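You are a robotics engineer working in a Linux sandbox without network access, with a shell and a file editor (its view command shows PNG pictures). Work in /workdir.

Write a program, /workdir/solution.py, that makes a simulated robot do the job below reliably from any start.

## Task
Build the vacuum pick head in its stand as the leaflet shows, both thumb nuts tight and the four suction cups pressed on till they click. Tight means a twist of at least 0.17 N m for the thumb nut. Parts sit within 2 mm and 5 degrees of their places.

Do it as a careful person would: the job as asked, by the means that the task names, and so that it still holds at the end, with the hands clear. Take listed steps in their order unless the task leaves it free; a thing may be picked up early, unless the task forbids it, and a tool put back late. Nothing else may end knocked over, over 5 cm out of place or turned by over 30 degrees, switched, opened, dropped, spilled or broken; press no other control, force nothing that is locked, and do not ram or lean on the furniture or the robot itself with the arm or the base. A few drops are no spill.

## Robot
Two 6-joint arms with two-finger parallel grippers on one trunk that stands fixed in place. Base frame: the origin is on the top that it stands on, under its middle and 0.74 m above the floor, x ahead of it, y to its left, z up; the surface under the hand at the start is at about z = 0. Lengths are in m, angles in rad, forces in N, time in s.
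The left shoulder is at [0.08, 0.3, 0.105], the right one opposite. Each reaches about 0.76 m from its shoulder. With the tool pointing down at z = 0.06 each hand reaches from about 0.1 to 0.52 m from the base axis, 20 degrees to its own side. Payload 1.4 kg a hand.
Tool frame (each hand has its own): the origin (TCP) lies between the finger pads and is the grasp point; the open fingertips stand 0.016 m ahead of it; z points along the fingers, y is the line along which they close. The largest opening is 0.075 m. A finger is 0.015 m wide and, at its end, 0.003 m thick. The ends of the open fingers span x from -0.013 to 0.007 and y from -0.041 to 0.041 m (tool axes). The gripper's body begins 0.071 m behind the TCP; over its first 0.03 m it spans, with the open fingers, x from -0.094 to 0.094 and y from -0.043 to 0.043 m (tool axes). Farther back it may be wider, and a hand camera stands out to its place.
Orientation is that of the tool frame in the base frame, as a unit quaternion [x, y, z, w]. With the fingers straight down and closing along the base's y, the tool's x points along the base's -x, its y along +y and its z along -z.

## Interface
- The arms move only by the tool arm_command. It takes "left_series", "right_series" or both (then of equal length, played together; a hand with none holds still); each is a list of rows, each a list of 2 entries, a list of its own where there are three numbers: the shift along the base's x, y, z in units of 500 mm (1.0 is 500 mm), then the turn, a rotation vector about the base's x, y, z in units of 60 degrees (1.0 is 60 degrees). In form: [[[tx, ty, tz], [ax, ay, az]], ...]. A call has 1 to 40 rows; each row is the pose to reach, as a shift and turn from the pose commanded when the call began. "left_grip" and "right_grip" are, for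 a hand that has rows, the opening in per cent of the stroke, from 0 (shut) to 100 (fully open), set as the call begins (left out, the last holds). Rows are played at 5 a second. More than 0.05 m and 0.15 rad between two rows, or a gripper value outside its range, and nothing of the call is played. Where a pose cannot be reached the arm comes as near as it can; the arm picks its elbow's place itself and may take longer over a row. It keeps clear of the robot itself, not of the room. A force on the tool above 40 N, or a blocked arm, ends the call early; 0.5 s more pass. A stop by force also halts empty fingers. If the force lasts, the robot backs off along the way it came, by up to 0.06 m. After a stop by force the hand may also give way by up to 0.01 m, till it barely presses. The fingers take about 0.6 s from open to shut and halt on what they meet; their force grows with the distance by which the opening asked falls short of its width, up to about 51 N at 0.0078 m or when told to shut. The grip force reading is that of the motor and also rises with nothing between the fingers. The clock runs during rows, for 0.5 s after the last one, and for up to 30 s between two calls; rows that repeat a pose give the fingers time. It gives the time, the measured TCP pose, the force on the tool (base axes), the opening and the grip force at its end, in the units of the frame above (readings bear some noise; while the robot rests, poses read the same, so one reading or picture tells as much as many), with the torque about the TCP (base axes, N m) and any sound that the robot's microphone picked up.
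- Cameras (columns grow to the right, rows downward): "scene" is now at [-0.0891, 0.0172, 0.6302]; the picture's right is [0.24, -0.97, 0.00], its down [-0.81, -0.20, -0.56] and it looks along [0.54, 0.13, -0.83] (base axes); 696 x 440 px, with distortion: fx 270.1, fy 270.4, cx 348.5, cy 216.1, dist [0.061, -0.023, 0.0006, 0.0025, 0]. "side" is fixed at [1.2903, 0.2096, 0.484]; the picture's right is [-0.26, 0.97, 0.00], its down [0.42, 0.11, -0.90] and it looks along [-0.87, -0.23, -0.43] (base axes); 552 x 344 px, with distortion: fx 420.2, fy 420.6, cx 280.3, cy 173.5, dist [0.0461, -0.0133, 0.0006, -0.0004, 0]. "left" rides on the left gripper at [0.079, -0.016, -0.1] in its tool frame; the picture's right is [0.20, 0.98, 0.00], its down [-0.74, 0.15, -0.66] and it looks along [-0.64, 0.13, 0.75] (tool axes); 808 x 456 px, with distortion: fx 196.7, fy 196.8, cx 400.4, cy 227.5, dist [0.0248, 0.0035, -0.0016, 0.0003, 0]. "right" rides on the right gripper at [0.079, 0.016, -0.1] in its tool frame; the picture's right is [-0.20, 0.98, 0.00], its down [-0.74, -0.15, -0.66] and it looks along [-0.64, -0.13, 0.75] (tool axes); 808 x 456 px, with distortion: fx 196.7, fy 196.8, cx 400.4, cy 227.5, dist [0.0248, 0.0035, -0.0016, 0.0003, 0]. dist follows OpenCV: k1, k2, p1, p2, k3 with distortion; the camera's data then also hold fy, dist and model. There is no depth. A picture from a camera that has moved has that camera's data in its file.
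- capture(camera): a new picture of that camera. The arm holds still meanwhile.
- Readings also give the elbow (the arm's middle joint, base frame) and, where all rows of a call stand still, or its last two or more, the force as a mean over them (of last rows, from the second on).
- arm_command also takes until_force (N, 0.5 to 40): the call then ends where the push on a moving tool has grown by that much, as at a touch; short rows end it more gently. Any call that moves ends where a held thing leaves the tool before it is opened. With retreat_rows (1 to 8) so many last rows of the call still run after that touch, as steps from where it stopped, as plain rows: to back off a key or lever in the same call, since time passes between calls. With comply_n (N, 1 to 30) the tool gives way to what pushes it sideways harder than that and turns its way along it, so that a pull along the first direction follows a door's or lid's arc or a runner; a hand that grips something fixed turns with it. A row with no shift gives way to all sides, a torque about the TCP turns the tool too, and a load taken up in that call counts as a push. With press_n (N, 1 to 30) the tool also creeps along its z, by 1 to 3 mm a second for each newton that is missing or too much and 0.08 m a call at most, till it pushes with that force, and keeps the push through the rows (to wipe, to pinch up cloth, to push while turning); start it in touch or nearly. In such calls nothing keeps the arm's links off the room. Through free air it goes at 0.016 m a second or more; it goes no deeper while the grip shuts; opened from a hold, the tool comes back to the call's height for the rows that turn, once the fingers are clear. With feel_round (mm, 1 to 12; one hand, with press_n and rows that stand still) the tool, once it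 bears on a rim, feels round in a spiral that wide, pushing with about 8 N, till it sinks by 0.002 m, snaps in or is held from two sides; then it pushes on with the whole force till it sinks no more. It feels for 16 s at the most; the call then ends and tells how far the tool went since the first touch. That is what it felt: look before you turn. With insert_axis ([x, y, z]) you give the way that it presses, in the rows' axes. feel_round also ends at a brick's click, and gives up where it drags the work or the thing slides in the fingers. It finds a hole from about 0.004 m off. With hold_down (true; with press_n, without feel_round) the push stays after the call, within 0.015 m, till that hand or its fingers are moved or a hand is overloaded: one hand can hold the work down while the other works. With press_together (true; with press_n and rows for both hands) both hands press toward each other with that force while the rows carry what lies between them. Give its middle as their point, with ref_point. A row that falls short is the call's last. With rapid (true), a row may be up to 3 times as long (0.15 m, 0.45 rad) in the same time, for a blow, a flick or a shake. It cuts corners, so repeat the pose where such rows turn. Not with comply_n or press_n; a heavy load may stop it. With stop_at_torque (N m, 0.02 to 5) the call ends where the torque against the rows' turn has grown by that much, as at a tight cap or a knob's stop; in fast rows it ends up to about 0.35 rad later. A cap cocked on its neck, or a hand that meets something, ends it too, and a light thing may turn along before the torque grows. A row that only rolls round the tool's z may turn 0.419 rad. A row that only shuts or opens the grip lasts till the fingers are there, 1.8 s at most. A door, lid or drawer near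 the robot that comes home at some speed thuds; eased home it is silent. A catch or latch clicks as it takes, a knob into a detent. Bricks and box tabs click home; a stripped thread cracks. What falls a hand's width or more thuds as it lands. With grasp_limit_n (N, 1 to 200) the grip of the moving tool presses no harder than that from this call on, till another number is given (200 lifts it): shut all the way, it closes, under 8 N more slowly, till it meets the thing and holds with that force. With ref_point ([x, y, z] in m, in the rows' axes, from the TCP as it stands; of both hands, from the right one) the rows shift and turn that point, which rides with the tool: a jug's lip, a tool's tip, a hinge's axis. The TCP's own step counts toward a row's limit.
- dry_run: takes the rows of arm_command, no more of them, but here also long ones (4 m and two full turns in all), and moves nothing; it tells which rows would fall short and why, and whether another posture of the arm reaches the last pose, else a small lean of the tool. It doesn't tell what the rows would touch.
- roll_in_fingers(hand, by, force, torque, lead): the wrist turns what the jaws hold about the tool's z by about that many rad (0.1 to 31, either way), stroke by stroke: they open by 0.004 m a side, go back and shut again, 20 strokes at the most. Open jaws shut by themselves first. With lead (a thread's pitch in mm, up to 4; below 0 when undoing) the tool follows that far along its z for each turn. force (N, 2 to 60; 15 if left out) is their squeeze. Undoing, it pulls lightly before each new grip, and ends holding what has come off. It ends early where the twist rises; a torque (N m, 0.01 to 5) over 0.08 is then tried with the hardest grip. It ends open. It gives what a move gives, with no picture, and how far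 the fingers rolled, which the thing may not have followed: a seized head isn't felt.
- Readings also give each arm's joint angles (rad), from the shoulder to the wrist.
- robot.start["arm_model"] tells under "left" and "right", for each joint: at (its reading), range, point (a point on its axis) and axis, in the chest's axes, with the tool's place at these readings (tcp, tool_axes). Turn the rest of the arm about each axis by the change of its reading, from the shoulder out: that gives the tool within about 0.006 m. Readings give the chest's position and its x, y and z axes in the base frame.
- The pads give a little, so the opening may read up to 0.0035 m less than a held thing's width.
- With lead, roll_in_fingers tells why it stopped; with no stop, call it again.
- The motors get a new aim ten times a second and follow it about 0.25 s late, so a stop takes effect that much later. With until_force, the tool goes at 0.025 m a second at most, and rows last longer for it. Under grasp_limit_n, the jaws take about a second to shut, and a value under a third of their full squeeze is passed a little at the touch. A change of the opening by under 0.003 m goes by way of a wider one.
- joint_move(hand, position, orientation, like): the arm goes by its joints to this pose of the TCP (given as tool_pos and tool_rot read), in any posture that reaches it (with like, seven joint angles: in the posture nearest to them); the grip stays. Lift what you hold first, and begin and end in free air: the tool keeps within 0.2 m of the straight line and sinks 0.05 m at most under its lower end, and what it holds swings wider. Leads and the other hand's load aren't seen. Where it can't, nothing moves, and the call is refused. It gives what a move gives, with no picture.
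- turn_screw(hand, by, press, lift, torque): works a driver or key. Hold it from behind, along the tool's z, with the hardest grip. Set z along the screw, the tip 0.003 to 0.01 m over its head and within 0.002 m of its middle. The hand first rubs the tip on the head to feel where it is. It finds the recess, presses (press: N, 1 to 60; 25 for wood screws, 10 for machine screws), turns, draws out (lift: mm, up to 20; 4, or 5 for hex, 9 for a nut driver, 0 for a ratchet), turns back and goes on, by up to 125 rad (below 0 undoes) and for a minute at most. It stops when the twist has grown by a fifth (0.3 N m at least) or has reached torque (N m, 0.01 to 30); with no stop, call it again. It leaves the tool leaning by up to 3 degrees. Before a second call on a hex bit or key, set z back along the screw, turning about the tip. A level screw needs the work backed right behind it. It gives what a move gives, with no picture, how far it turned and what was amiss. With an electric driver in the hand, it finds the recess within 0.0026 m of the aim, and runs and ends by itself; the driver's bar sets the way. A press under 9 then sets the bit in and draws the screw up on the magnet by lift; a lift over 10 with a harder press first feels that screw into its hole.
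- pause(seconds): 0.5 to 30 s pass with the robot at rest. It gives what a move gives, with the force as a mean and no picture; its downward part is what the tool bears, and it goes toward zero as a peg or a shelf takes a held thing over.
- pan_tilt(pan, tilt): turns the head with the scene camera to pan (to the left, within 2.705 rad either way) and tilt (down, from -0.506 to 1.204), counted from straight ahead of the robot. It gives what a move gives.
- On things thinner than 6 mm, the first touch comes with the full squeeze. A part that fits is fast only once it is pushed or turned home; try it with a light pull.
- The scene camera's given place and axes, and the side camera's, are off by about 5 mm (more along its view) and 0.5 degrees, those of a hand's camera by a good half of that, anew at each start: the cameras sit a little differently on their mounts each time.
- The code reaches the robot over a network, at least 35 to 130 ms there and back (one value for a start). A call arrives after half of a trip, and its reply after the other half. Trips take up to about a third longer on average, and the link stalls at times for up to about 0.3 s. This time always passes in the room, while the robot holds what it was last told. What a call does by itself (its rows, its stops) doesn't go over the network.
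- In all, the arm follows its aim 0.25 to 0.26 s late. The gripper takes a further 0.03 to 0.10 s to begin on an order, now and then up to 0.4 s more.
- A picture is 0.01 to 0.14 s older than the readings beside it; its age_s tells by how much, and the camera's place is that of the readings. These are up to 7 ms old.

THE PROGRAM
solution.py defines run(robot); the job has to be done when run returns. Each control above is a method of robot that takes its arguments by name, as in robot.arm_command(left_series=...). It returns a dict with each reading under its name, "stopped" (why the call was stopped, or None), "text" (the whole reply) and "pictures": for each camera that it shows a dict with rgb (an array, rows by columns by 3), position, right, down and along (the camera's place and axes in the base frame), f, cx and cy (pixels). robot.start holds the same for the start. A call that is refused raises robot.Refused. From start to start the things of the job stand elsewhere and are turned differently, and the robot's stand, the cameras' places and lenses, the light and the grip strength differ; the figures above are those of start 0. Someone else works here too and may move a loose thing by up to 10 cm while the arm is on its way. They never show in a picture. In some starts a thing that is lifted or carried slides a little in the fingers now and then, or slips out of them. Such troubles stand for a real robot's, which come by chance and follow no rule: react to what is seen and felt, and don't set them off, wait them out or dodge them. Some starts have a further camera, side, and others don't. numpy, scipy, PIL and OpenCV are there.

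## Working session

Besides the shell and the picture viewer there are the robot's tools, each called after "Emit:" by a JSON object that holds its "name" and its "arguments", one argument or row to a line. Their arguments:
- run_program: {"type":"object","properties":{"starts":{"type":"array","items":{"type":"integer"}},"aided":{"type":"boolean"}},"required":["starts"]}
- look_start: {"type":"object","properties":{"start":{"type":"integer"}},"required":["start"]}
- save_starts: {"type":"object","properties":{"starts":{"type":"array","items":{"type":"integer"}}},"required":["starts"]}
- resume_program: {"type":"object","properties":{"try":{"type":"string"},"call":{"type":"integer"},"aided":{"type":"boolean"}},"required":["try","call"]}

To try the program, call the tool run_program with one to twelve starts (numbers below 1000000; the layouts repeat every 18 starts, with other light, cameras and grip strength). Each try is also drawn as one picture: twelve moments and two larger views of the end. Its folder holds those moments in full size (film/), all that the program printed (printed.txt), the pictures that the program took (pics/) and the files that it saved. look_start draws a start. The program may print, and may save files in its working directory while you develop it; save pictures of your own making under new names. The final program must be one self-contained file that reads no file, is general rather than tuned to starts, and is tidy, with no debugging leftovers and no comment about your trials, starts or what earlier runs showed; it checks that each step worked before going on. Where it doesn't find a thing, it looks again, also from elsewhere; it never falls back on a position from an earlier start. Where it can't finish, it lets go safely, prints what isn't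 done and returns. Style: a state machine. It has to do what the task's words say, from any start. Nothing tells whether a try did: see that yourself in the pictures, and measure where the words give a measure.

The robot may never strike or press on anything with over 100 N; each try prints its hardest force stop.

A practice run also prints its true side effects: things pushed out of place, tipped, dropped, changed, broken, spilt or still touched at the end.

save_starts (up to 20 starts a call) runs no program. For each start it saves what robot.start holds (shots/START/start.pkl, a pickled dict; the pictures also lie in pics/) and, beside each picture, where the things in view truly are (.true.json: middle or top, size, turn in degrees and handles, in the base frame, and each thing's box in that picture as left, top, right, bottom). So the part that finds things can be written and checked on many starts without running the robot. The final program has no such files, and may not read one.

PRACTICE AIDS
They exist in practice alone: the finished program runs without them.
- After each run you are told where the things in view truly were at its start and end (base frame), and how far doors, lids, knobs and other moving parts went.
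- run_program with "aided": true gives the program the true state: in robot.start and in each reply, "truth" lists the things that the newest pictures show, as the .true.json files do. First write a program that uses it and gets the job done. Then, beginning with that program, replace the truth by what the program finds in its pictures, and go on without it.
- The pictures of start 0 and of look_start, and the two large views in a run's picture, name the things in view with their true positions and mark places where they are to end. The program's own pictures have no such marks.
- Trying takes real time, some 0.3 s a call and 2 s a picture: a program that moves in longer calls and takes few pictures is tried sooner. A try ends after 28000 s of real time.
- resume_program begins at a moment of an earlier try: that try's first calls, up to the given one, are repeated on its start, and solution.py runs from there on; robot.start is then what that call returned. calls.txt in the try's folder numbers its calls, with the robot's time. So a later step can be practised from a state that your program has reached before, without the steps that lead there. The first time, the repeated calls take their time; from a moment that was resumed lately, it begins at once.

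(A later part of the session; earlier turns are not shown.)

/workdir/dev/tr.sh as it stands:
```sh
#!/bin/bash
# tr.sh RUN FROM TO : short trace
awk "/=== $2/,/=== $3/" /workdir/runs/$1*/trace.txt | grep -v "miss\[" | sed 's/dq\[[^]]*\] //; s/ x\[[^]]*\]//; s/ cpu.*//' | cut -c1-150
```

```bash
cd /workdir/runs; /workdir/dev/tr.sh 024_start15 'tighten #533' 'choose #584' | sed 's/  */ /g' | grep -v nudge | head -80
```

```text
=== tighten #533 t1582 real3813
 #534 t1587 l n1 p[468.5 335.8 102.8] lag[6 -19 1 16 -13 -8] F[8 1 2] w34.0 {'grasp_limit_n': 200}
 #535 t1592 l n20 p[468.1 334.0 98.7] lag[-7 -26 6 4 11 15] F[3 -0 -1] w34.0
 #536 t1594 l n2 p[471.3 335.9 99.3] lag[-4 -28 4 -5 8 5] F[10 1 2] w34.0
 #537 t1596 l n2 p[471.7 335.2 100.9] lag[-4 -27 3 0 -13 -12] F[8 -1 2] w34.0
 #538 t1599 l n5 p[471.0 334.6 103.0] lag[-4 -20 1 -0 -10 -6] F[5 -1 -1] w22.8 {'grasp_limit_n': 20}
 #539 t1606 l n25 p[470.3 338.4 102.4] lag[11 -22 12 9 -15 -20] F[10 2 4] w22.5 {'stop_at_torque': 0.2}
 stroke True 168 0.28
 #540 t1607 l n1 p[470.2 336.6 102.4] lag[9 -22 12 5 -10 -3] F[7 1 2] w33.8 {'grasp_limit_n': 200}
 #541 t1614 l n25 p[469.8 335.1 98.1] lag[-4 -26 6 14 14 21] F[8 0 1] w33.8
 #542 t1616 l n2 p[469.3 335.2 99.6] lag[-4 -28 6 4 9 10] F[6 1 1] w33.8
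 #543 t1619 l n5 p[470.5 335.4 99.7] lag[-3 -27 5 9 9 7] F[9 -0 1] w22.8 {'grasp_limit_n': 20}
 #544 arm_command !! stopped in row 10 (left hand): the torque grew by the amount asked; the commanded pose is now the measured one ['stopped in row 
 #544 t1624 l n25 p[472.1 337.7 99.6] lag[0 -1 -1 1 1 2] F[1 -0 2] w22.7 {'stop_at_torque': 0.2}
 stroke False 51 0.11
 #545 t1625 l n1 p[471.6 336.7 99.6] lag[1 -2 -0 -6 -5 -38] F[-2 -0 -1] w33.4 {'grasp_limit_n': 200}
 #546 t1627 l n2 p[467.4 334.4 98.5] lag[7 -26 4 2 -8 -40] F[8 2 1] w33.4
 #547 t1629 l n2 p[469.5 333.7 99.0] lag[5 -29 3 -15 -6 -46] F[8 2 2] w33.4
 #548 t1631 l n2 p[470.3 334.4 101.1] lag[5 -25 2 -14 13 -49] F[8 0 3] w33.4
 #549 t1633 l n5 p[469.9 334.7 101.2] lag[4 -25 2 -16 7 -49] F[6 2 1] w22.4 {'grasp_limit_n': 45}
 #550 t1635 l n3 p[469.9 334.8 101.2] lag[6 -20 2 -13 -5 -46] F[5 2 -1] w22.4
 twist 0.1 0.0
 #551 t1637 l n3 p[470.1 334.8 101.1] lag[7 -19 2 -13 -11 -55] F[5 2 0] w22.4
 twist 0.2 0.0
 #552 t1639 l n3 p[470.1 334.7 101.1] lag[8 -17 -1 -12 -13 -65] F[6 1 1] w22.4
 twist 0.3 0.0
 #553 t1641 l n3 p[470.1 334.5 101.0] lag[10 -16 -1 -13 -13 -73] F[6 1 1] w22.4
 twist 0.4 0.1
 #554 t1643 l n3 p[470.1 334.6 101.0] lag[11 -15 -1 -13 -14 -73] F[4 2 2] w22.4
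 twist 0.4 0.1
 #555 t1645 l n3 p[470.2 334.5 101.1] lag[12 -14 -1 -14 -14 -72] F[-2 3 0] w22.4
 twist 0.4 0.2
=== leave_nut #555 t1645 real3977
 #556 t1647 l n1 p[470.1 334.4 101.1] lag[5 -13 -2 -10 -8 -27] F[2 1 -0] w22.4
 #557 t1648 l n1 p[470.3 334.3 101.1] lag[6 -13 -2 -10 -8 -34] F[3 0 0] w33.5 {'grasp_limit_n': 200}
 #558 t1650 l n2 p[469.2 334.2 100.1] lag[4 23 -20 5 -8 -56] F[-7 -0 -2] w33.5
 #559 t1652 l n5 p[469.8 334.1 119.9] lag[0 11 -9 -5 -7 -53] F[-10 -0 -4] w33.5
 #560 LOOK l True sup0.84 z1.6 jump[-1.1 -1.5 0.2][-0.3 0.1 -0.0] pl0.5 st0.9 st1.0 ba0.8 nu0.9
 sees nut s0.95 at[470.5 335.1 78.5] up[-0.1 0.0] yaw45.6 true[462 327 87] yaw26.0 tilt0 err[8.5 8.1 -0.5]
nut at 0.07
=== choose #560 t1652 real3997
=== reach_nut #560 t1652 real3997
strokes left 5 47 -123 47
 #562 t1661 l n14 p[348.5 210.2 123.4] lag[7 -19 12 -8 -7 11] F[6 -0 1] w33.5
 #563 LOOK l True sup0.87 z2.0 jump[-0.9 -0.6 0.8][-0.1 -0.0 0.1] pl0.9 st0.8 st0.9 st0.9 ba0.9 nu0.9
 sees nut s0.94 at[346.8 209.3 79.0] up[-0.1 0.0] yaw45.6 true[337 203 87] yaw-24.0 tilt0 err[9.8 6.3 -0.0]
 #564 t1665 l n2 p[348.0 209.9 118.2] lag[6 10 11 -7 -7 -11] F[-2 1 1] w33.5
 #565 t1667 l n5 p[348.1 209.4 101.0] lag[2 -23 14 -9 6 8] F[6 -1 2] w33.5
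 #566 LOOK l True sup0.88 z1.8 jump[-0.4 -0.2 -0.1][-0.1 0.0 0.0] pl0.9 st0.8 st1.0 ba1.0 nu0.9
 sees nut s0.92 at[346.9 209.2 79.0] up[-0.1 0.0] yaw45.5 true[337 203 87] yaw-24.0 tilt0 err[9.8 6.2 -0.0]
=== tighten #566 t1667 real4021
 #567 t1671 l n1 p[348.1 209.1 100.4] lag[2 -23 13 -7 6 8] F[5 -1 1] w33.5 {'grasp_limit_n': 200}
 #568 t1673 l n2 p[347.4 209.9 99.9] lag[1 -25 15 -11 11 -12] F[6 -3 1] w33.5
 #569 t1676 l n5 p[348.6 209.8 100.0] lag[-0 -23 13 -3 11 -7] F[6 -2 2] w23.2 {'grasp_limit_n': 20}
 #570 arm_command !! stopped in row 13 (left hand): the torque grew by the amount asked; the commanded pose is now the measured one ['stopped in row 
 #570 t1682 l n25 p[348.5 210.3 100.3] lag[0 -2 0 -1 1 -1] F[0 0 0] w23.2 {'stop_at_torque': 0.2}
 stroke False 75 0.59
 #571 t1684 l n1 p[348.0 208.6 100.1] lag[-1 -3 0 0 -4 -36] F[1 -0 2] w33.3 {'grasp_limit_n': 200}
 #572 t1688 l n12 p[345.6 208.9 98.8] lag[-5 -14 1 8 13 -27] F[6 -3 2] w33.3
 #573 t1691 l n5 p[346.3 208.5 99.2] lag[-5 -13 1 9 13 -38] F[4 -3 0] w22.7 {'grasp_limit_n': 45}
 #574 t1693 l n3 p[346.6 208.4 99.1] lag[-1 0 -9 2 6 -37] F[4 -1 -0] w22.7
 twist 0.1 -0.1
 #575 t1695 l n3 p[346.6 208.4 98.9] lag[-1 13 -15 -3 1 -46] F[-3 1 1] w22.7
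 twist 0.2 -0.0
 #576 t1697 l n3 p[346.7 208.4 98.9] lag[3 16 -14 -9 -2 -54] F[-2 1 0] w22.7
 twist 0.3 -0.0
 #577 t1699 l n3 p[346.7 208.0 98.9] lag[3 16 -14 -8 -8 -63] F[-1 1 0] w22.7
 twist 0.4 0.1
 #578 t1701 l n3 p[346.7 207.9 98.9] lag[5 17 -14 -9 -13 -61] F[-2 1 1] w22.7
 twist 0.4 0.1
 #579 t1703 l n3 p[346.6 207.8 98.9] lag[8 17 -14 -9 -11 -61] F[-2 0 1] w22.7
 twist 0.4 0.1
=== leave_nut #579 t1703 real4109
 #580 t1704 l n1 p[346.6 207.8 99.0] lag[4 13 -12 -7 -10 -18] F[-1 1 -0] w22.7
 #581 t1706 l n1 p[347.0 206.6 99.1] lag[4 13 -12 -7 -5 -37] F[-0 1 1] w33.6 {'grasp_limit_n': 200}
 #582 t1708 l n2 p[346.0 209.0 99.2] lag[-3 20 -23 7 16 -55] F[-3 1 -1] w33.6
 #583 t1710 l n5 p[346.4 210.1 119.4] lag[3 3 -28 10 10 -53] F[-2 1 -4] w33.6
 #584 LOOK l True sup0.86 z1.4 jump[-1.0 -0.4 0.4][-0.0 0.0 -0.2] pl0.9 st0.8 st0.9 st0.9 ba0.9 nu0.9
 sees nut s0.92 at[346.9 209.1 78.7] up[-0.1 0.0] yaw45.5 true[337 203 87] yaw-73.0 tilt0 err[9.9 6.1 -0.3]
nut at 0.59
```

```bash
cd /workdir/dev; cat parts.txt; wc -l p_*.py; ls; ls ../runs | tail -30
```

```text
p_geom
p_shape
p_view
p_fit
p_things
p_arm
p_survey
p_world
p_hand
p_plan
p_grasp
p_job
   123 p_arm.py
   126 p_fit.py
    94 p_geom.py
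   191 p_grasp.py
   244 p_hand.py
   519 p_job.py
   114 p_plan.py
   115 p_shape.py
   131 p_survey.py
   119 p_things.py
    91 p_view.py
   202 p_world.py
  2069 total
D.json
__pycache__
armerr.py
ba.py
ba0.pkl
ba1.pkl
ba2.py
base0.py
base1.py
build.py
ckpt.py
dev_tail.py
dims.py
fake.py
fing.py
fing2.py
h_cal.py
h_dry.py
h_grip.py
h_nut.py
h_press.py
h_prof.py
h_step.py
lib.py
mock.py
models.py
old
ortho.py
ov.py
p_arm.py
p_fit.py
p_geom.py
p_grasp.py
p_hand.py
p_job.py
p_plan.py
p_shape.py
p_survey.py
p_things.py
p_view.py
p_world.py
parts.txt
replay.py
t_13.py
t_a.py
t_block.py
t_c.py
t_cal.py
t_cal2.py
t_dry.py
t_dry2.py
t_far.py
t_far2.py
t_far3.py
t_far4.py
t_far5.py
t_far6.py
t_nutcol.py
t_oring.py
t_plan.py
t_prof.py
t_reach.py
t_step.py
t_step2.py
t_step3.py
t_stroke.py
t_survey.py
t_survey2.py
t_wall.py
t_way.py
tr.sh
util.py
019_start3
019_start9
020_start0
020_start1
020_start10
020_start11
020_start12
020_start17
020_start2
021_start0
021_start1
021_start10
021_start11
021_start15
021_start16
021_start2
021_start6
021_start8
024_start0
024_start1
024_start10
024_start11
024_start13
024_start15
024_start16
024_start2
024_start3
024_start6
024_start7
024_start9
```

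```bash
cd /workdir/dev; cat p_job.py
```

```text
# ---------------------------------------------------------------- the job

SEARCH_ORDER = ("leaflet", "stand", "plate rest", "board", "block", "bar rest", "nut", "nut")
NEEDED = {"bar": 1, "stem": 4, "plate": 1, "nut": 2, "cup": 4}
GRIP = {"bar": 200, "plate": 200, "stem": 30, "cup": 25, "nut": 30}                 # newtons
ENTRY = {"bar": 10, "plate": 42, "stem": SPIGOT, "cup": 10, "nut": 7}               # how high over its seat a part first meets it
HOME = {"bar": 4, "plate": 4, "stem": 5, "cup": 7, "nut": 3}                        # and under what height it is in
LEADING = {"bar": [(-90, 0, 0), (90, 0, 0)], "plate": [(-60, 0, 0), (60, 0, 0)],    # the points of it that have to line up
           "stem": [(0, 0, -SPIGOT)], "cup": [(0, 0, 0)], "nut": [(0, 0, 0)]}
PLATE_TOP = BAR_HEIGHT + FLANGE + PLATE_HEIGHT
MOST_TROUBLES = 9           # at any one step


class Seat:
    """A place for a part on another thing, or on the table."""

    def __init__(self, parent, local):
        self.parent, self.local = parent, local
        self.final = parent is not None and parent.root().kind == "stand"

    def pose(self):
        return self.local if self.parent is None else self.parent.pose() @ self.local

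    def turned(self):
        return Seat(self.parent, self.local @ pose(rot_z(np.pi)))


class Job:
    """The state machine: each state is a method that returns the name of the next."""

    def __init__(self, robot):
        self.world = World(robot)
        self.seated, self.run_down, self.tight, self.shifted, self.troubles = [], [], [], [], 0
        self.hand = self.part = self.carry = self.hold = self.source = self.seat = self.heading = self.strokes = None
        self.scouted = []

    def step(self, state):
        try:
            return getattr(self, state)()
        except (Trouble, self.world.robot.Refused) as trouble:
            print(f"{state}: {trouble}")
            self.troubles += 1
            return "recover" if self.troubles <= MOST_TROUBLES else "give_up"

    def advance(self, done):
        """Notes that a step has been done with the present part."""
        done.append(self.part)
        self.troubles = 0
        for hand in self.world.hands.values():
            hand.shunned = []

    # Finding the things.

    def prepare(self):
        world = self.world
        for hand in world.hands.values():
            hand.calibrate(world.view(hand.side))
        for hand in world.hands.values():
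            hand.take_command()
            fold(hand, np.r_[hand.q[0], PARKED["right"][1:]])
        fold(world.hands["left"], PARKED["left"])
        world.call("pan_tilt", pan=0.15, tilt=1.03)
        return "survey"

    def overviews(self):
        """Pictures of the table: by the head, and then by each hand from on high."""
        world = self.world
        for hand in world.hands.values():
            park(hand)
        yield world.overview()
        for hand, posture in product(world.hands.values(), LOOKOUTS):
            with suppress(Trouble):
                park(world.other(hand))
                travel(hand, posture, STROKE)
                yield world.overview(hand)

    def cover(self, overview, root):
        for thing in self.world.things:
            if thing.root() is root:
                overview.cover(thing.shape, thing.pose())

    def find(self, overview, kind, thing):
        """Seeks a thing of this kind, which is new or else may have been moved; says whether it was found."""
        world = self.world
        loads = LOADS[kind] if thing is None else [(load.kind, load.pose_on_parent()) for load in world.loads(thing)]
        sure, T = overview.find(kind, loads, None if thing is None or kind == "nut" else thing.pose())
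        print(" ", kind, round(sure, 2), T[:2, 3], round(yaw_of(T) / DEG))
        if sure < SURE:
            return False
        if thing is None:
            thing = world.add(kind, None, T, np.zeros(6))
            for load, local in loads:
                world.add(load, thing, local, spread_of(0.3, 0.3 * (load not in ROUND), 0, 0))
        thing.put(None, T, spread_of(4, 1.0 * (kind != "nut"), 0, 0))
        world.belief.tie(thing.slot, overview.slots, overview.slopes(T, world.belief.x))
        self.cover(overview, thing)
        return True

    def survey(self):
        """Finds whatever is still needed and hasn't been found, or may have been moved."""
        world, sought = self.world, []
        for k, kind in enumerate(SEARCH_ORDER):
            thing = (world.all(kind) + [None, None])[SEARCH_ORDER[:k].count(kind)]
            if thing is None or thing.root().kind not in ("stand", "leaflet") and (kind == "nut" or world.loads(thing)):
                sought.append((kind, thing))
        for overview in self.overviews():
            for thing in world.things:
                if thing.parent is None and (thing.kind, thing) not in sought:
                    self.cover(overview, thing)
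            sought = [(kind, thing) for kind, thing in sought if not self.find(overview, kind, thing)]
            if not sought:
                return "choose"
        if any(thing is None for _, thing in sought):
            raise Trouble("not found: " + ", ".join(kind for kind, _ in sought))
        return "choose"

    def scout(self):
        """Takes the hand's measure of the stand, before the hand has to pass close by it."""
        hand, stand = self.hand, self.world.one("stand")
        point, room = stand.pose()[:3, 3], Room(hand, parked=True)
        postures = [hand.joints_to(pose(tool_axes(heading, pitch * DEG), point + height * UP), 0.04)
                    for heading in headings_at(hand, point, 30)[3:6] for pitch, height in product((10, 25, 40), (0.13, 0.16))]
        park(self.world.other(hand))
        travel(hand, min((q for q in postures if q is not None), key=lambda q: strain_of(q) + room.risk(q, STROKE), default=None))
        self.see(stand, doubt=12)
        self.scouted.append(hand)
        return "choose"

    # Deciding what comes next.

    def done(self, kind):
        return [part for part in self.seated if part.kind == kind]

    def free_places(self, kind, places, height):
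        """The seats along the bar that have no such part yet, the farthest from the robot first."""
        bar = self.world.one("bar")
        seats = [Seat(bar, place(x, height)) for x in places]
        seats = [s for s in seats if all(norm((part.pose() - s.pose())[:2, 3]) > 0.01 for part in self.done(kind))]
        return sorted(seats, key=lambda seat: -norm(seat.pose()[:2, 3] - (0, -0.1)))

    def choose(self):
        """The leaflet's order; the plate rocks on the stems, so both nuts are run down before either is tightened."""
        world, nuts, self.hand = self.world, self.done("nut"), None
        if not self.done("bar"):
            return self.plan("bar", Seat(world.one("stand"), place(0, POCKET_FLOOR)))
        if len(self.done("stem")) < 4:
            return self.plan("stem", self.free_places("stem", HOLES, BAR_HEIGHT)[0])
        if not self.done("plate"):
            return self.plan("plate", Seat(world.one("bar"), place(0, BAR_HEIGHT + FLANGE)))
        waiting = [nut for nut in nuts if nut not in self.run_down]
        if not waiting and len(nuts) < 2:
            return self.plan("nut", self.free_places("nut", STUDS, PLATE_TOP + THREAD_START)[-1])
        if len(self.tight) < 2:
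            self.part = (waiting or [nut for nut in nuts if nut not in self.tight])[-1]
            return "reach_nut"
        if len(self.done("cup")) < 4:
            return self.plan("cup", self.free_places("cup", HOLES, BAR_HEIGHT + STEM_BODY)[0])
        return "finish"

    def plan(self, kind, seat):
        """Picks the part of this kind that is easiest to carry to the seat; one that lies askew on the stand goes first."""
        goals = [seat.pose()] if kind in ROUND else [seat.pose(), seat.turned().pose()]
        parts, carries = [part for part in self.world.all(kind) if part not in self.seated], []
        for part in [part for part in parts if part.root().kind == "stand"] or parts:
            if all(carry.cost > 3 for carry in carries):
                carries.append(Carry(self.world, part, goals))
                if kind not in ROUND and part.root().kind.endswith("rest") and part not in self.shifted and carries[0].cost > 5:
                    carries.append(Shift(self.world, part, goals, carries[0].cost))
        carry = min(carries, key=lambda c: c.cost, default=None)
        if carry is None or carry.cost == np.inf:
            raise Trouble(f"no hand can carry the {kind}")
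        self.carry, self.hand, self.part, self.seat = carry, carry.hand, carry.part, seat
        g = carry.grasp
        print("carry", kind, carry.hand.side, round(carry.cost, 2), (g.at / MM).round(), round(g.pitch / DEG), round(g.cost, 1), g.square, type(carry).__name__, round(carries[0].cost, 1))
        return "approach" if self.hand in self.scouted else "scout"

    # Taking a part.

    def see(self, *things, doubt=4):
        if not self.world.look(self.hand, *things, doubt=doubt):
            raise Trouble(f"the {things[0].kind} isn't where it was thought to be")

    def line_up(self, thing, goal, points, tolerance):
        """Looks and corrects till these points of the tool are at their places at the goal."""
        hand = self.hand
        for _ in range(4):
            self.see(thing)
            if hand.off(goal(), points) < tolerance:
                return
            hand.settle(goal(), points, 0.7 * tolerance, 4)
        if hand.off(goal(), points) > tolerance + 0.001:
            raise Trouble("the hand doesn't come to its place")

    def pinch(self, width, force):
        self.hand.grip(0, force, 5)
        if not width - 0.005 < self.hand.width < width + 0.004:
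            raise Trouble("the fingers don't hold the part as they should")

    def approach(self):
        world, hand, part, carry = self.world, self.hand, self.part, self.carry
        grasp, lift, opening = carry.grasp, LIFT[part.kind], carry.grasp.width + SPARE_OPENING
        park(world.other(hand))
        high = hand.joints_to(carry.tool(0.065), 0.04)
        clear = high is not None and Room(hand).risk(high, opening) < 1.5
        travel(hand, high if clear else hand.joints_to(carry.tool(lift)), opening)
        if part.root().kind != "stand":
            part.root().doubt(2)
        self.see(part, doubt=12)
        if clear:
            hand.move(carry.tool(lift - 0.003), 0.06)
            self.see(part)
        hand.settle(carry.tool(lift - 0.006), [grasp.tip], 0.002, 2)
        hand.move(carry.tool(0.001))
        self.line_up(part, carry.tool, [grasp.tip], 0.0012)
        return "shift" if isinstance(carry, Shift) else "take"

    def drag(self, tool, force):
        """Moves the hand to this pose, with a force for the friction of what it moves along."""
        hand = self.hand
        way = (tool - hand.pose())[:3, 3] * (1, 1, 0)
        hand.move(tool, 0.02, learn=False, effort=force * (way / norm(way) + 0.5 * UP * (hand.width < self.carry.pinch.width + 0.004))
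                  @ hand.slopes(self.carry.pinch.tip)[:3])

    def shift(self):
        """Turns the part with the open fingers, then pinches its end and draws it nearer."""
        hand, part, shift, rest = self.hand, self.part, self.carry, self.part.parent
        self.shifted.append(part)
        if not np.allclose(shift.turned, part.local):
            self.drag(shift.pinch.tool(rest.pose() @ shift.turned), 0.2 * WEIGHTS[part.kind])
        self.pinch(shift.pinch.width, 20)
        self.drag(shift.pinch.tool(rest.pose() @ shift.drawn), 0.4 * WEIGHTS[part.kind])
        hand.relax()
        hand.grip(shift.pinch.width + SPARE_OPENING, 200, 3)
        local = inverse(rest.pose()) @ hand.pose() @ inverse(shift.pinch.tool(pose()))
        part.put(rest, flat_pose(*local[:2, 3], yaw_of(local), part.local[2, 3]), spread_of(4, 3, 0, 0))
        rest.doubt(3)
        hand.move(shift.pinch.above(hand.pose(), LIFT[part.kind], True))
        self.see(part, rest, doubt=12)
        return "choose"

    def take(self):
        hand, part, grasp = self.hand, self.part, self.carry.grasp
        self.pinch(grasp.width, GRIP[part.kind])
        self.world.look(hand, part, doubt=0)
        if part.root().kind != "stand":
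            self.source = Seat(part.parent, part.pose_on_parent())
        self.attach()
        hand.move(grasp.above(hand.pose(), LIFT[part.kind], True))
        part.doubt(0.5)
        self.see(part)
        return "bring"

    def attach(self):
        """The part now goes with the hand; the pads have drawn it to their middle and, lying flat, squared it."""
        hand, part, grasp = self.hand, self.part, self.carry.grasp
        local = inverse(hand.pose()) @ part.pose()
        across = np.array([0, 1.0, 0]) - local[1, 2] * local[:3, 2] if part.kind in ROUND else local[:3, 1] * np.sign(local[1, 1])
        R = rot_of(np.cross(across / norm(across), (0, 1, 0)) * grasp.square) @ local[:3, :3]
        part.put(hand, pose(R, apply(local, grasp.at) * (1, 0, 1) - R @ grasp.at), spread_of(1.5, 4) * (not grasp.square))
        part.doubt(1)
        hand.held, hand.weight, self.hold = part, WEIGHTS[part.kind], Hold(grasp, part)

    # Putting it in its seat.

    def goal(self, height=0.0):
        """The tool's pose that has the held part so high over its seat."""
        return shifted(self.hold.tool(self.seat.pose(), self.heading), height * UP)

    def points(self):
        return apply(self.part.pose_on_parent(), np.array(LEADING[self.part.kind]) * MM)

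    def heights(self):
        return self.hand.miss(self.goal(), self.points())[:, 2]

    def bring(self):
        hand, part, seat = self.hand, self.part, self.seat
        poses = [seat.pose()] if part.kind in ROUND else [seat.pose(), seat.turned().pose()]
        cost, best, self.heading = Station(hand, part, poses, False).best(self.hold)
        if cost == np.inf:
            raise Trouble(f"the {part.kind} can't be brought to its seat as it is held")
        self.seat = seat if best is poses[0] else seat.turned()
        travel(hand, hand.joints_to(self.goal(HOVER[part.kind])))
        part.doubt(0.5)
        if seat.final and seat.parent.kind == "bar":
            seat.parent.doubt(0.4)
        self.see(part, *[seat.parent.root()] if seat.parent else ())
        hand.move(self.goal(ENTRY[part.kind] * MM + 0.007))
        self.see(part)
        return "insert"

    def insert(self):
        hand, entry, self.world.heard = self.hand, ENTRY[self.part.kind] * MM, ""
        for _ in range(3):
            hand.nudge(self.goal(entry + 0.004), self.points())
            self.line_up(self.part, lambda: self.goal(entry + 0.003), self.points(), 0.0009)
            if self.lower():
                return "press" if self.part.kind == "cup" and self.seat.final else "release"
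            hand.move(self.goal(entry + 0.007))
            self.part.doubt(1)
            self.see(self.part)
        raise Trouble(f"the {self.part.kind} doesn't go into its seat")

    def clicked(self):
        return self.part.kind == "cup" and "snap" in self.world.heard

    def push(self, force, step=0.004, stir=0.0):
        """One step down with this force behind it, after stirring the part round so wide a circle; gives how far it sank."""
        hand, before, middle = self.hand, self.heights().mean(), self.points().mean(0)
        path = [turned_about(shifted(self.goal(before - 0.002), stir * rot_z(a)[:, 0]), self.seat.pose()[:3, 3],
                             stir / 0.12 * np.sin(2 * a) * (self.part.kind not in ROUND))
                for a in np.linspace(0, 2 * np.pi, 13) if stir]
        path = [hand.joints_to(T, 0.0) for T in path + [self.goal(before - step)]]
        if any(q is None for q in path):
            raise Trouble("a pose is out of reach")
        hand.follow(path, hold=1, learn=False, effort=-force * hand.slopes(middle)[2])
        print("   push", force, stir, (self.heights() / MM).round(1))
        return before - self.heights().mean()

    def lower(self):
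        """Lets the part down; where it catches, pushes harder and stirs it. Says whether it got into its seat."""
        home, caught = HOME[self.part.kind] * MM, 0
        for _ in range(40):
            sank = self.push(2 * min(caught, 2), stir=np.clip(caught - 1.5, 0, 3.5) * MM * (caught > 2))
            caught = caught + 1 if sank < 0.001 else min(caught, 1) if sank > 0.003 else caught
            if self.clicked() or caught > 6 or caught > 1 and self.heights().max() < home - 0.001:
                break
        self.part.doubt(0.5)
        self.world.look(self.hand, self.part)
        print("  depth", (self.heights() / MM).round(1))
        return self.clicked() or self.heights().max() < home

    def press(self):
        for force, stir in ((5, 0), (8, 0), (11, 0), (11, 0.001), (14, 0), (17, 0), (20, 0)):
            if not self.clicked():
                self.push(force, 0.002, stir)
        if not self.clicked():
            raise Trouble("the cup doesn't click")
        return "release"

    def open_up(self):
        hand = self.hand
        hand.weight = 0.0
        hand.relax()
        hand.grip(hand.width + SPARE_OPENING, 200, 3)
        hand.held = None

    def release(self):
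        world, hand, part, seat = self.world, self.hand, self.part, self.seat
        self.open_up()
        part.put(seat.parent, seat.local, spread_of(1.0, 0.5, 1.5, 1))
        world.look(hand, part, doubt=0)
        hand.rise(HOVER[part.kind])
        self.see(part, doubt=0)
        error = world.belief.x[part.slot]
        print("seated", part.kind, error * 1000)
        if seat.final:
            if not self.clicked() and (abs(error[2]) > 0.004 or norm(error[3:5]) > 8 * DEG):
                raise Trouble(f"the {part.kind} hasn't stayed in its seat")
            play = flat_pose(error[0], error[1], error[5]) if part.kind == "bar" else pose()
            part.put(seat.parent, seat.local @ play, spread_of(0.4, 0.15, 0.6 if part.kind == "nut" else 0.1, 0.1))
            self.advance(self.seated)
        return "choose"

    # Turning the nuts.

    def clearance(self):
        """How high the nut stands over the plate."""
        return self.part.pose_on_parent()[2, 3] - PLATE_TOP * MM

    def reach_nut(self):
        world, nut = self.world, self.part
        strokes = self.strokes = Strokes(world, nut, shifted(nut.pose(), -self.clearance() * UP))
        hand = self.hand = strokes.hand
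        print("strokes", hand.side, round(strokes.grasp.pitch / DEG), round(strokes.first / DEG), round(strokes.last / DEG), round(strokes.easiest / DEG))
        park(world.other(hand))
        travel(hand, hand.joints_to(strokes.tool(strokes.easiest, 0.022)), NUT_OPENING)
        self.see(nut, doubt=0)
        hand.settle(strokes.tool(strokes.easiest, 0.018), [strokes.grasp.tip], 0.002, 2)
        hand.move(strokes.tool(strokes.easiest, 0.001))
        self.line_up(nut, lambda: strokes.tool(strokes.easiest), [strokes.grasp.tip], 0.0015)
        return "tighten" if nut in self.run_down else "screw"

    def swing_to(self, heading):
        """Takes the open fingers round the nut."""
        hand, strokes = self.hand, self.strokes
        hand.grip(NUT_OPENING, 200, 1)
        hand.follow(strokes.path(heading), hold=1)
        hand.settle(strokes.tool(heading), [strokes.grasp.tip], 0.0025, 2, 1)

    def stroke(self, angle):
        """Grips the nut and turns it by this angle at most; says whether it turned freely."""
        hand, nut, strokes = self.hand, self.part, self.strokes
        self.swing_to(min(strokes.first, max(strokes.last + angle, strokes.easiest + angle / 2)))
        self.pinch(0.024, 20)
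        start = strokes.heading()
        free = hand.follow(strokes.path(max(start - angle, strokes.last), THREAD_LEAD * MM), hold=1, learn=False, stop_at_torque=0.2)
        nut.local = shifted(nut.local, THREAD_LEAD * MM * (strokes.heading() - start) / (2 * np.pi) * UP)
        self.world.belief.loosen(nut.slot[2:3], [0.06 * MM])
        print("   stroke", free, round((start - strokes.heading()) / DEG), round(self.clearance() / MM, 2))
        return free

    def screw(self):
        """Runs the nut down till it is just clear of the plate."""
        turned = 0.0
        for _ in range(90):
            angle = (self.clearance() - 0.0008) / (THREAD_LEAD * MM) * 2 * np.pi
            if angle < 0.5:
                self.advance(self.run_down)
                return "tighten" if len(self.run_down) == 2 else "leave_nut"
            free = self.stroke(angle)
            turned += min(angle, self.strokes.first - self.strokes.last)
            if not free or turned > min(5.0, angle - 0.5):
                self.see(self.part, doubt=0)
                turned = 0.0
        raise Trouble("the nut doesn't go down")

    def tighten(self):
        for _ in range(24):
            if not self.stroke(np.pi) and self.twist():
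                self.advance(self.tight)
                return "leave_nut"
        raise Trouble("the nut doesn't get tight")

    def twist(self):
        """Twists the nut with a known torque and a firm grip; says whether it holds against that."""
        hand, strokes = self.hand, self.strokes
        self.swing_to(strokes.easiest)
        self.pinch(0.024, 45)
        for torque in (0.1, 0.2, 0.3, 0.4, 0.4, 0.4):
            before = strokes.heading()
            hand.move(turned_about(hand.pose(), self.part.pose()[:3, 3], -0.005), learn=False,
                      effort=-torque * hand.slopes(strokes.grasp.tip)[5])
            print("   twist", torque, round((before - strokes.heading()) / DEG, 1))
            if strokes.easiest - strokes.heading() > 15 * DEG:
                return False
        return before - strokes.heading() < 1.0 * DEG

    def leave_nut(self):
        hand, strokes = self.hand, self.strokes
        hand.relax()
        self.swing_to(strokes.easiest)
        hand.move(strokes.tool(strokes.easiest, 0.022))
        self.see(self.part, doubt=0)
        print("nut at", round(self.clearance() / MM, 2))
        return "choose"

    # When something has gone wrong.

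    def recover(self):
        """Gets the hand clear and goes on from where that leaves the job."""
        hand, part = self.hand, self.part
        if hand is None:
            return "survey"
        if not hand.aim_known:
            hand.take_command()
        if hand.bound_for is not None:
            hand.shunned.append(hand.bound_for)
        if hand.held is None:
            return "withdraw"
        if hand.width < 0.6 * self.hold.width - 0.002:
            return "miss"
        if self.seat.final and self.clicked():
            return "release"
        if hand.pose()[2, 3] < 0.17:
            hand.rise(HOVER[part.kind])
        part.doubt(3)
        self.see(part, doubt=8)
        if self.troubles % 3 == 0:
            self.seat = self.source
        return "bring"

    def withdraw(self):
        hand = self.hand
        hand.relax()
        hand.grip(max(hand.width, NUT_OPENING if self.part.kind in ROUND else 0.05), 200, 3)
        if hand.pose()[2, 3] < 0.15:
            hand.rise(0.04)
        self.hand = None
        return "survey"

    def miss(self):
        """The part has left the fingers."""
        hand, part = self.hand, self.part
        hand.held, hand.weight = None, 0.0
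        part.put(self.source.parent, self.source.local, spread_of(3, 2, 0, 0))
        hand.grip(self.hold.width + SPARE_OPENING, 200, 3)
        self.world.look(hand, part, doubt=12)
        self.world.view("scene")
        return "withdraw"

    def give_up(self):
        """Sets down what is held and says what isn't done."""
        hand = self.hand
        if hand is not None and hand.held is not None:
            with suppress(Trouble, self.world.robot.Refused):
                for _ in range(40):
                    height = hand.pose()[2, 3]
                    hand.move(shifted(hand.pose(), -0.008 * UP), learn=False)
                    if height - hand.pose()[2, 3] < 0.002:
                        break
            with suppress(Trouble, self.world.robot.Refused):
                self.open_up()
                hand.rise(0.04)
        left = [f"{count - len(self.done(kind))} {kind} to fit" for kind, count in NEEDED.items() if len(self.done(kind)) < count]
        print("Not done:", ", ".join(left + [f"{2 - len(self.tight)} nut to tighten"] * (len(self.tight) < 2)))
        return "finish"

    def finish(self):
        for hand in self.world.hands.values():
            with suppress(Trouble, self.world.robot.Refused):
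                park(hand)
        return None


def run(robot):
    job, state = Job(robot), "prepare"
    while state:
        state = job.step(state)
```

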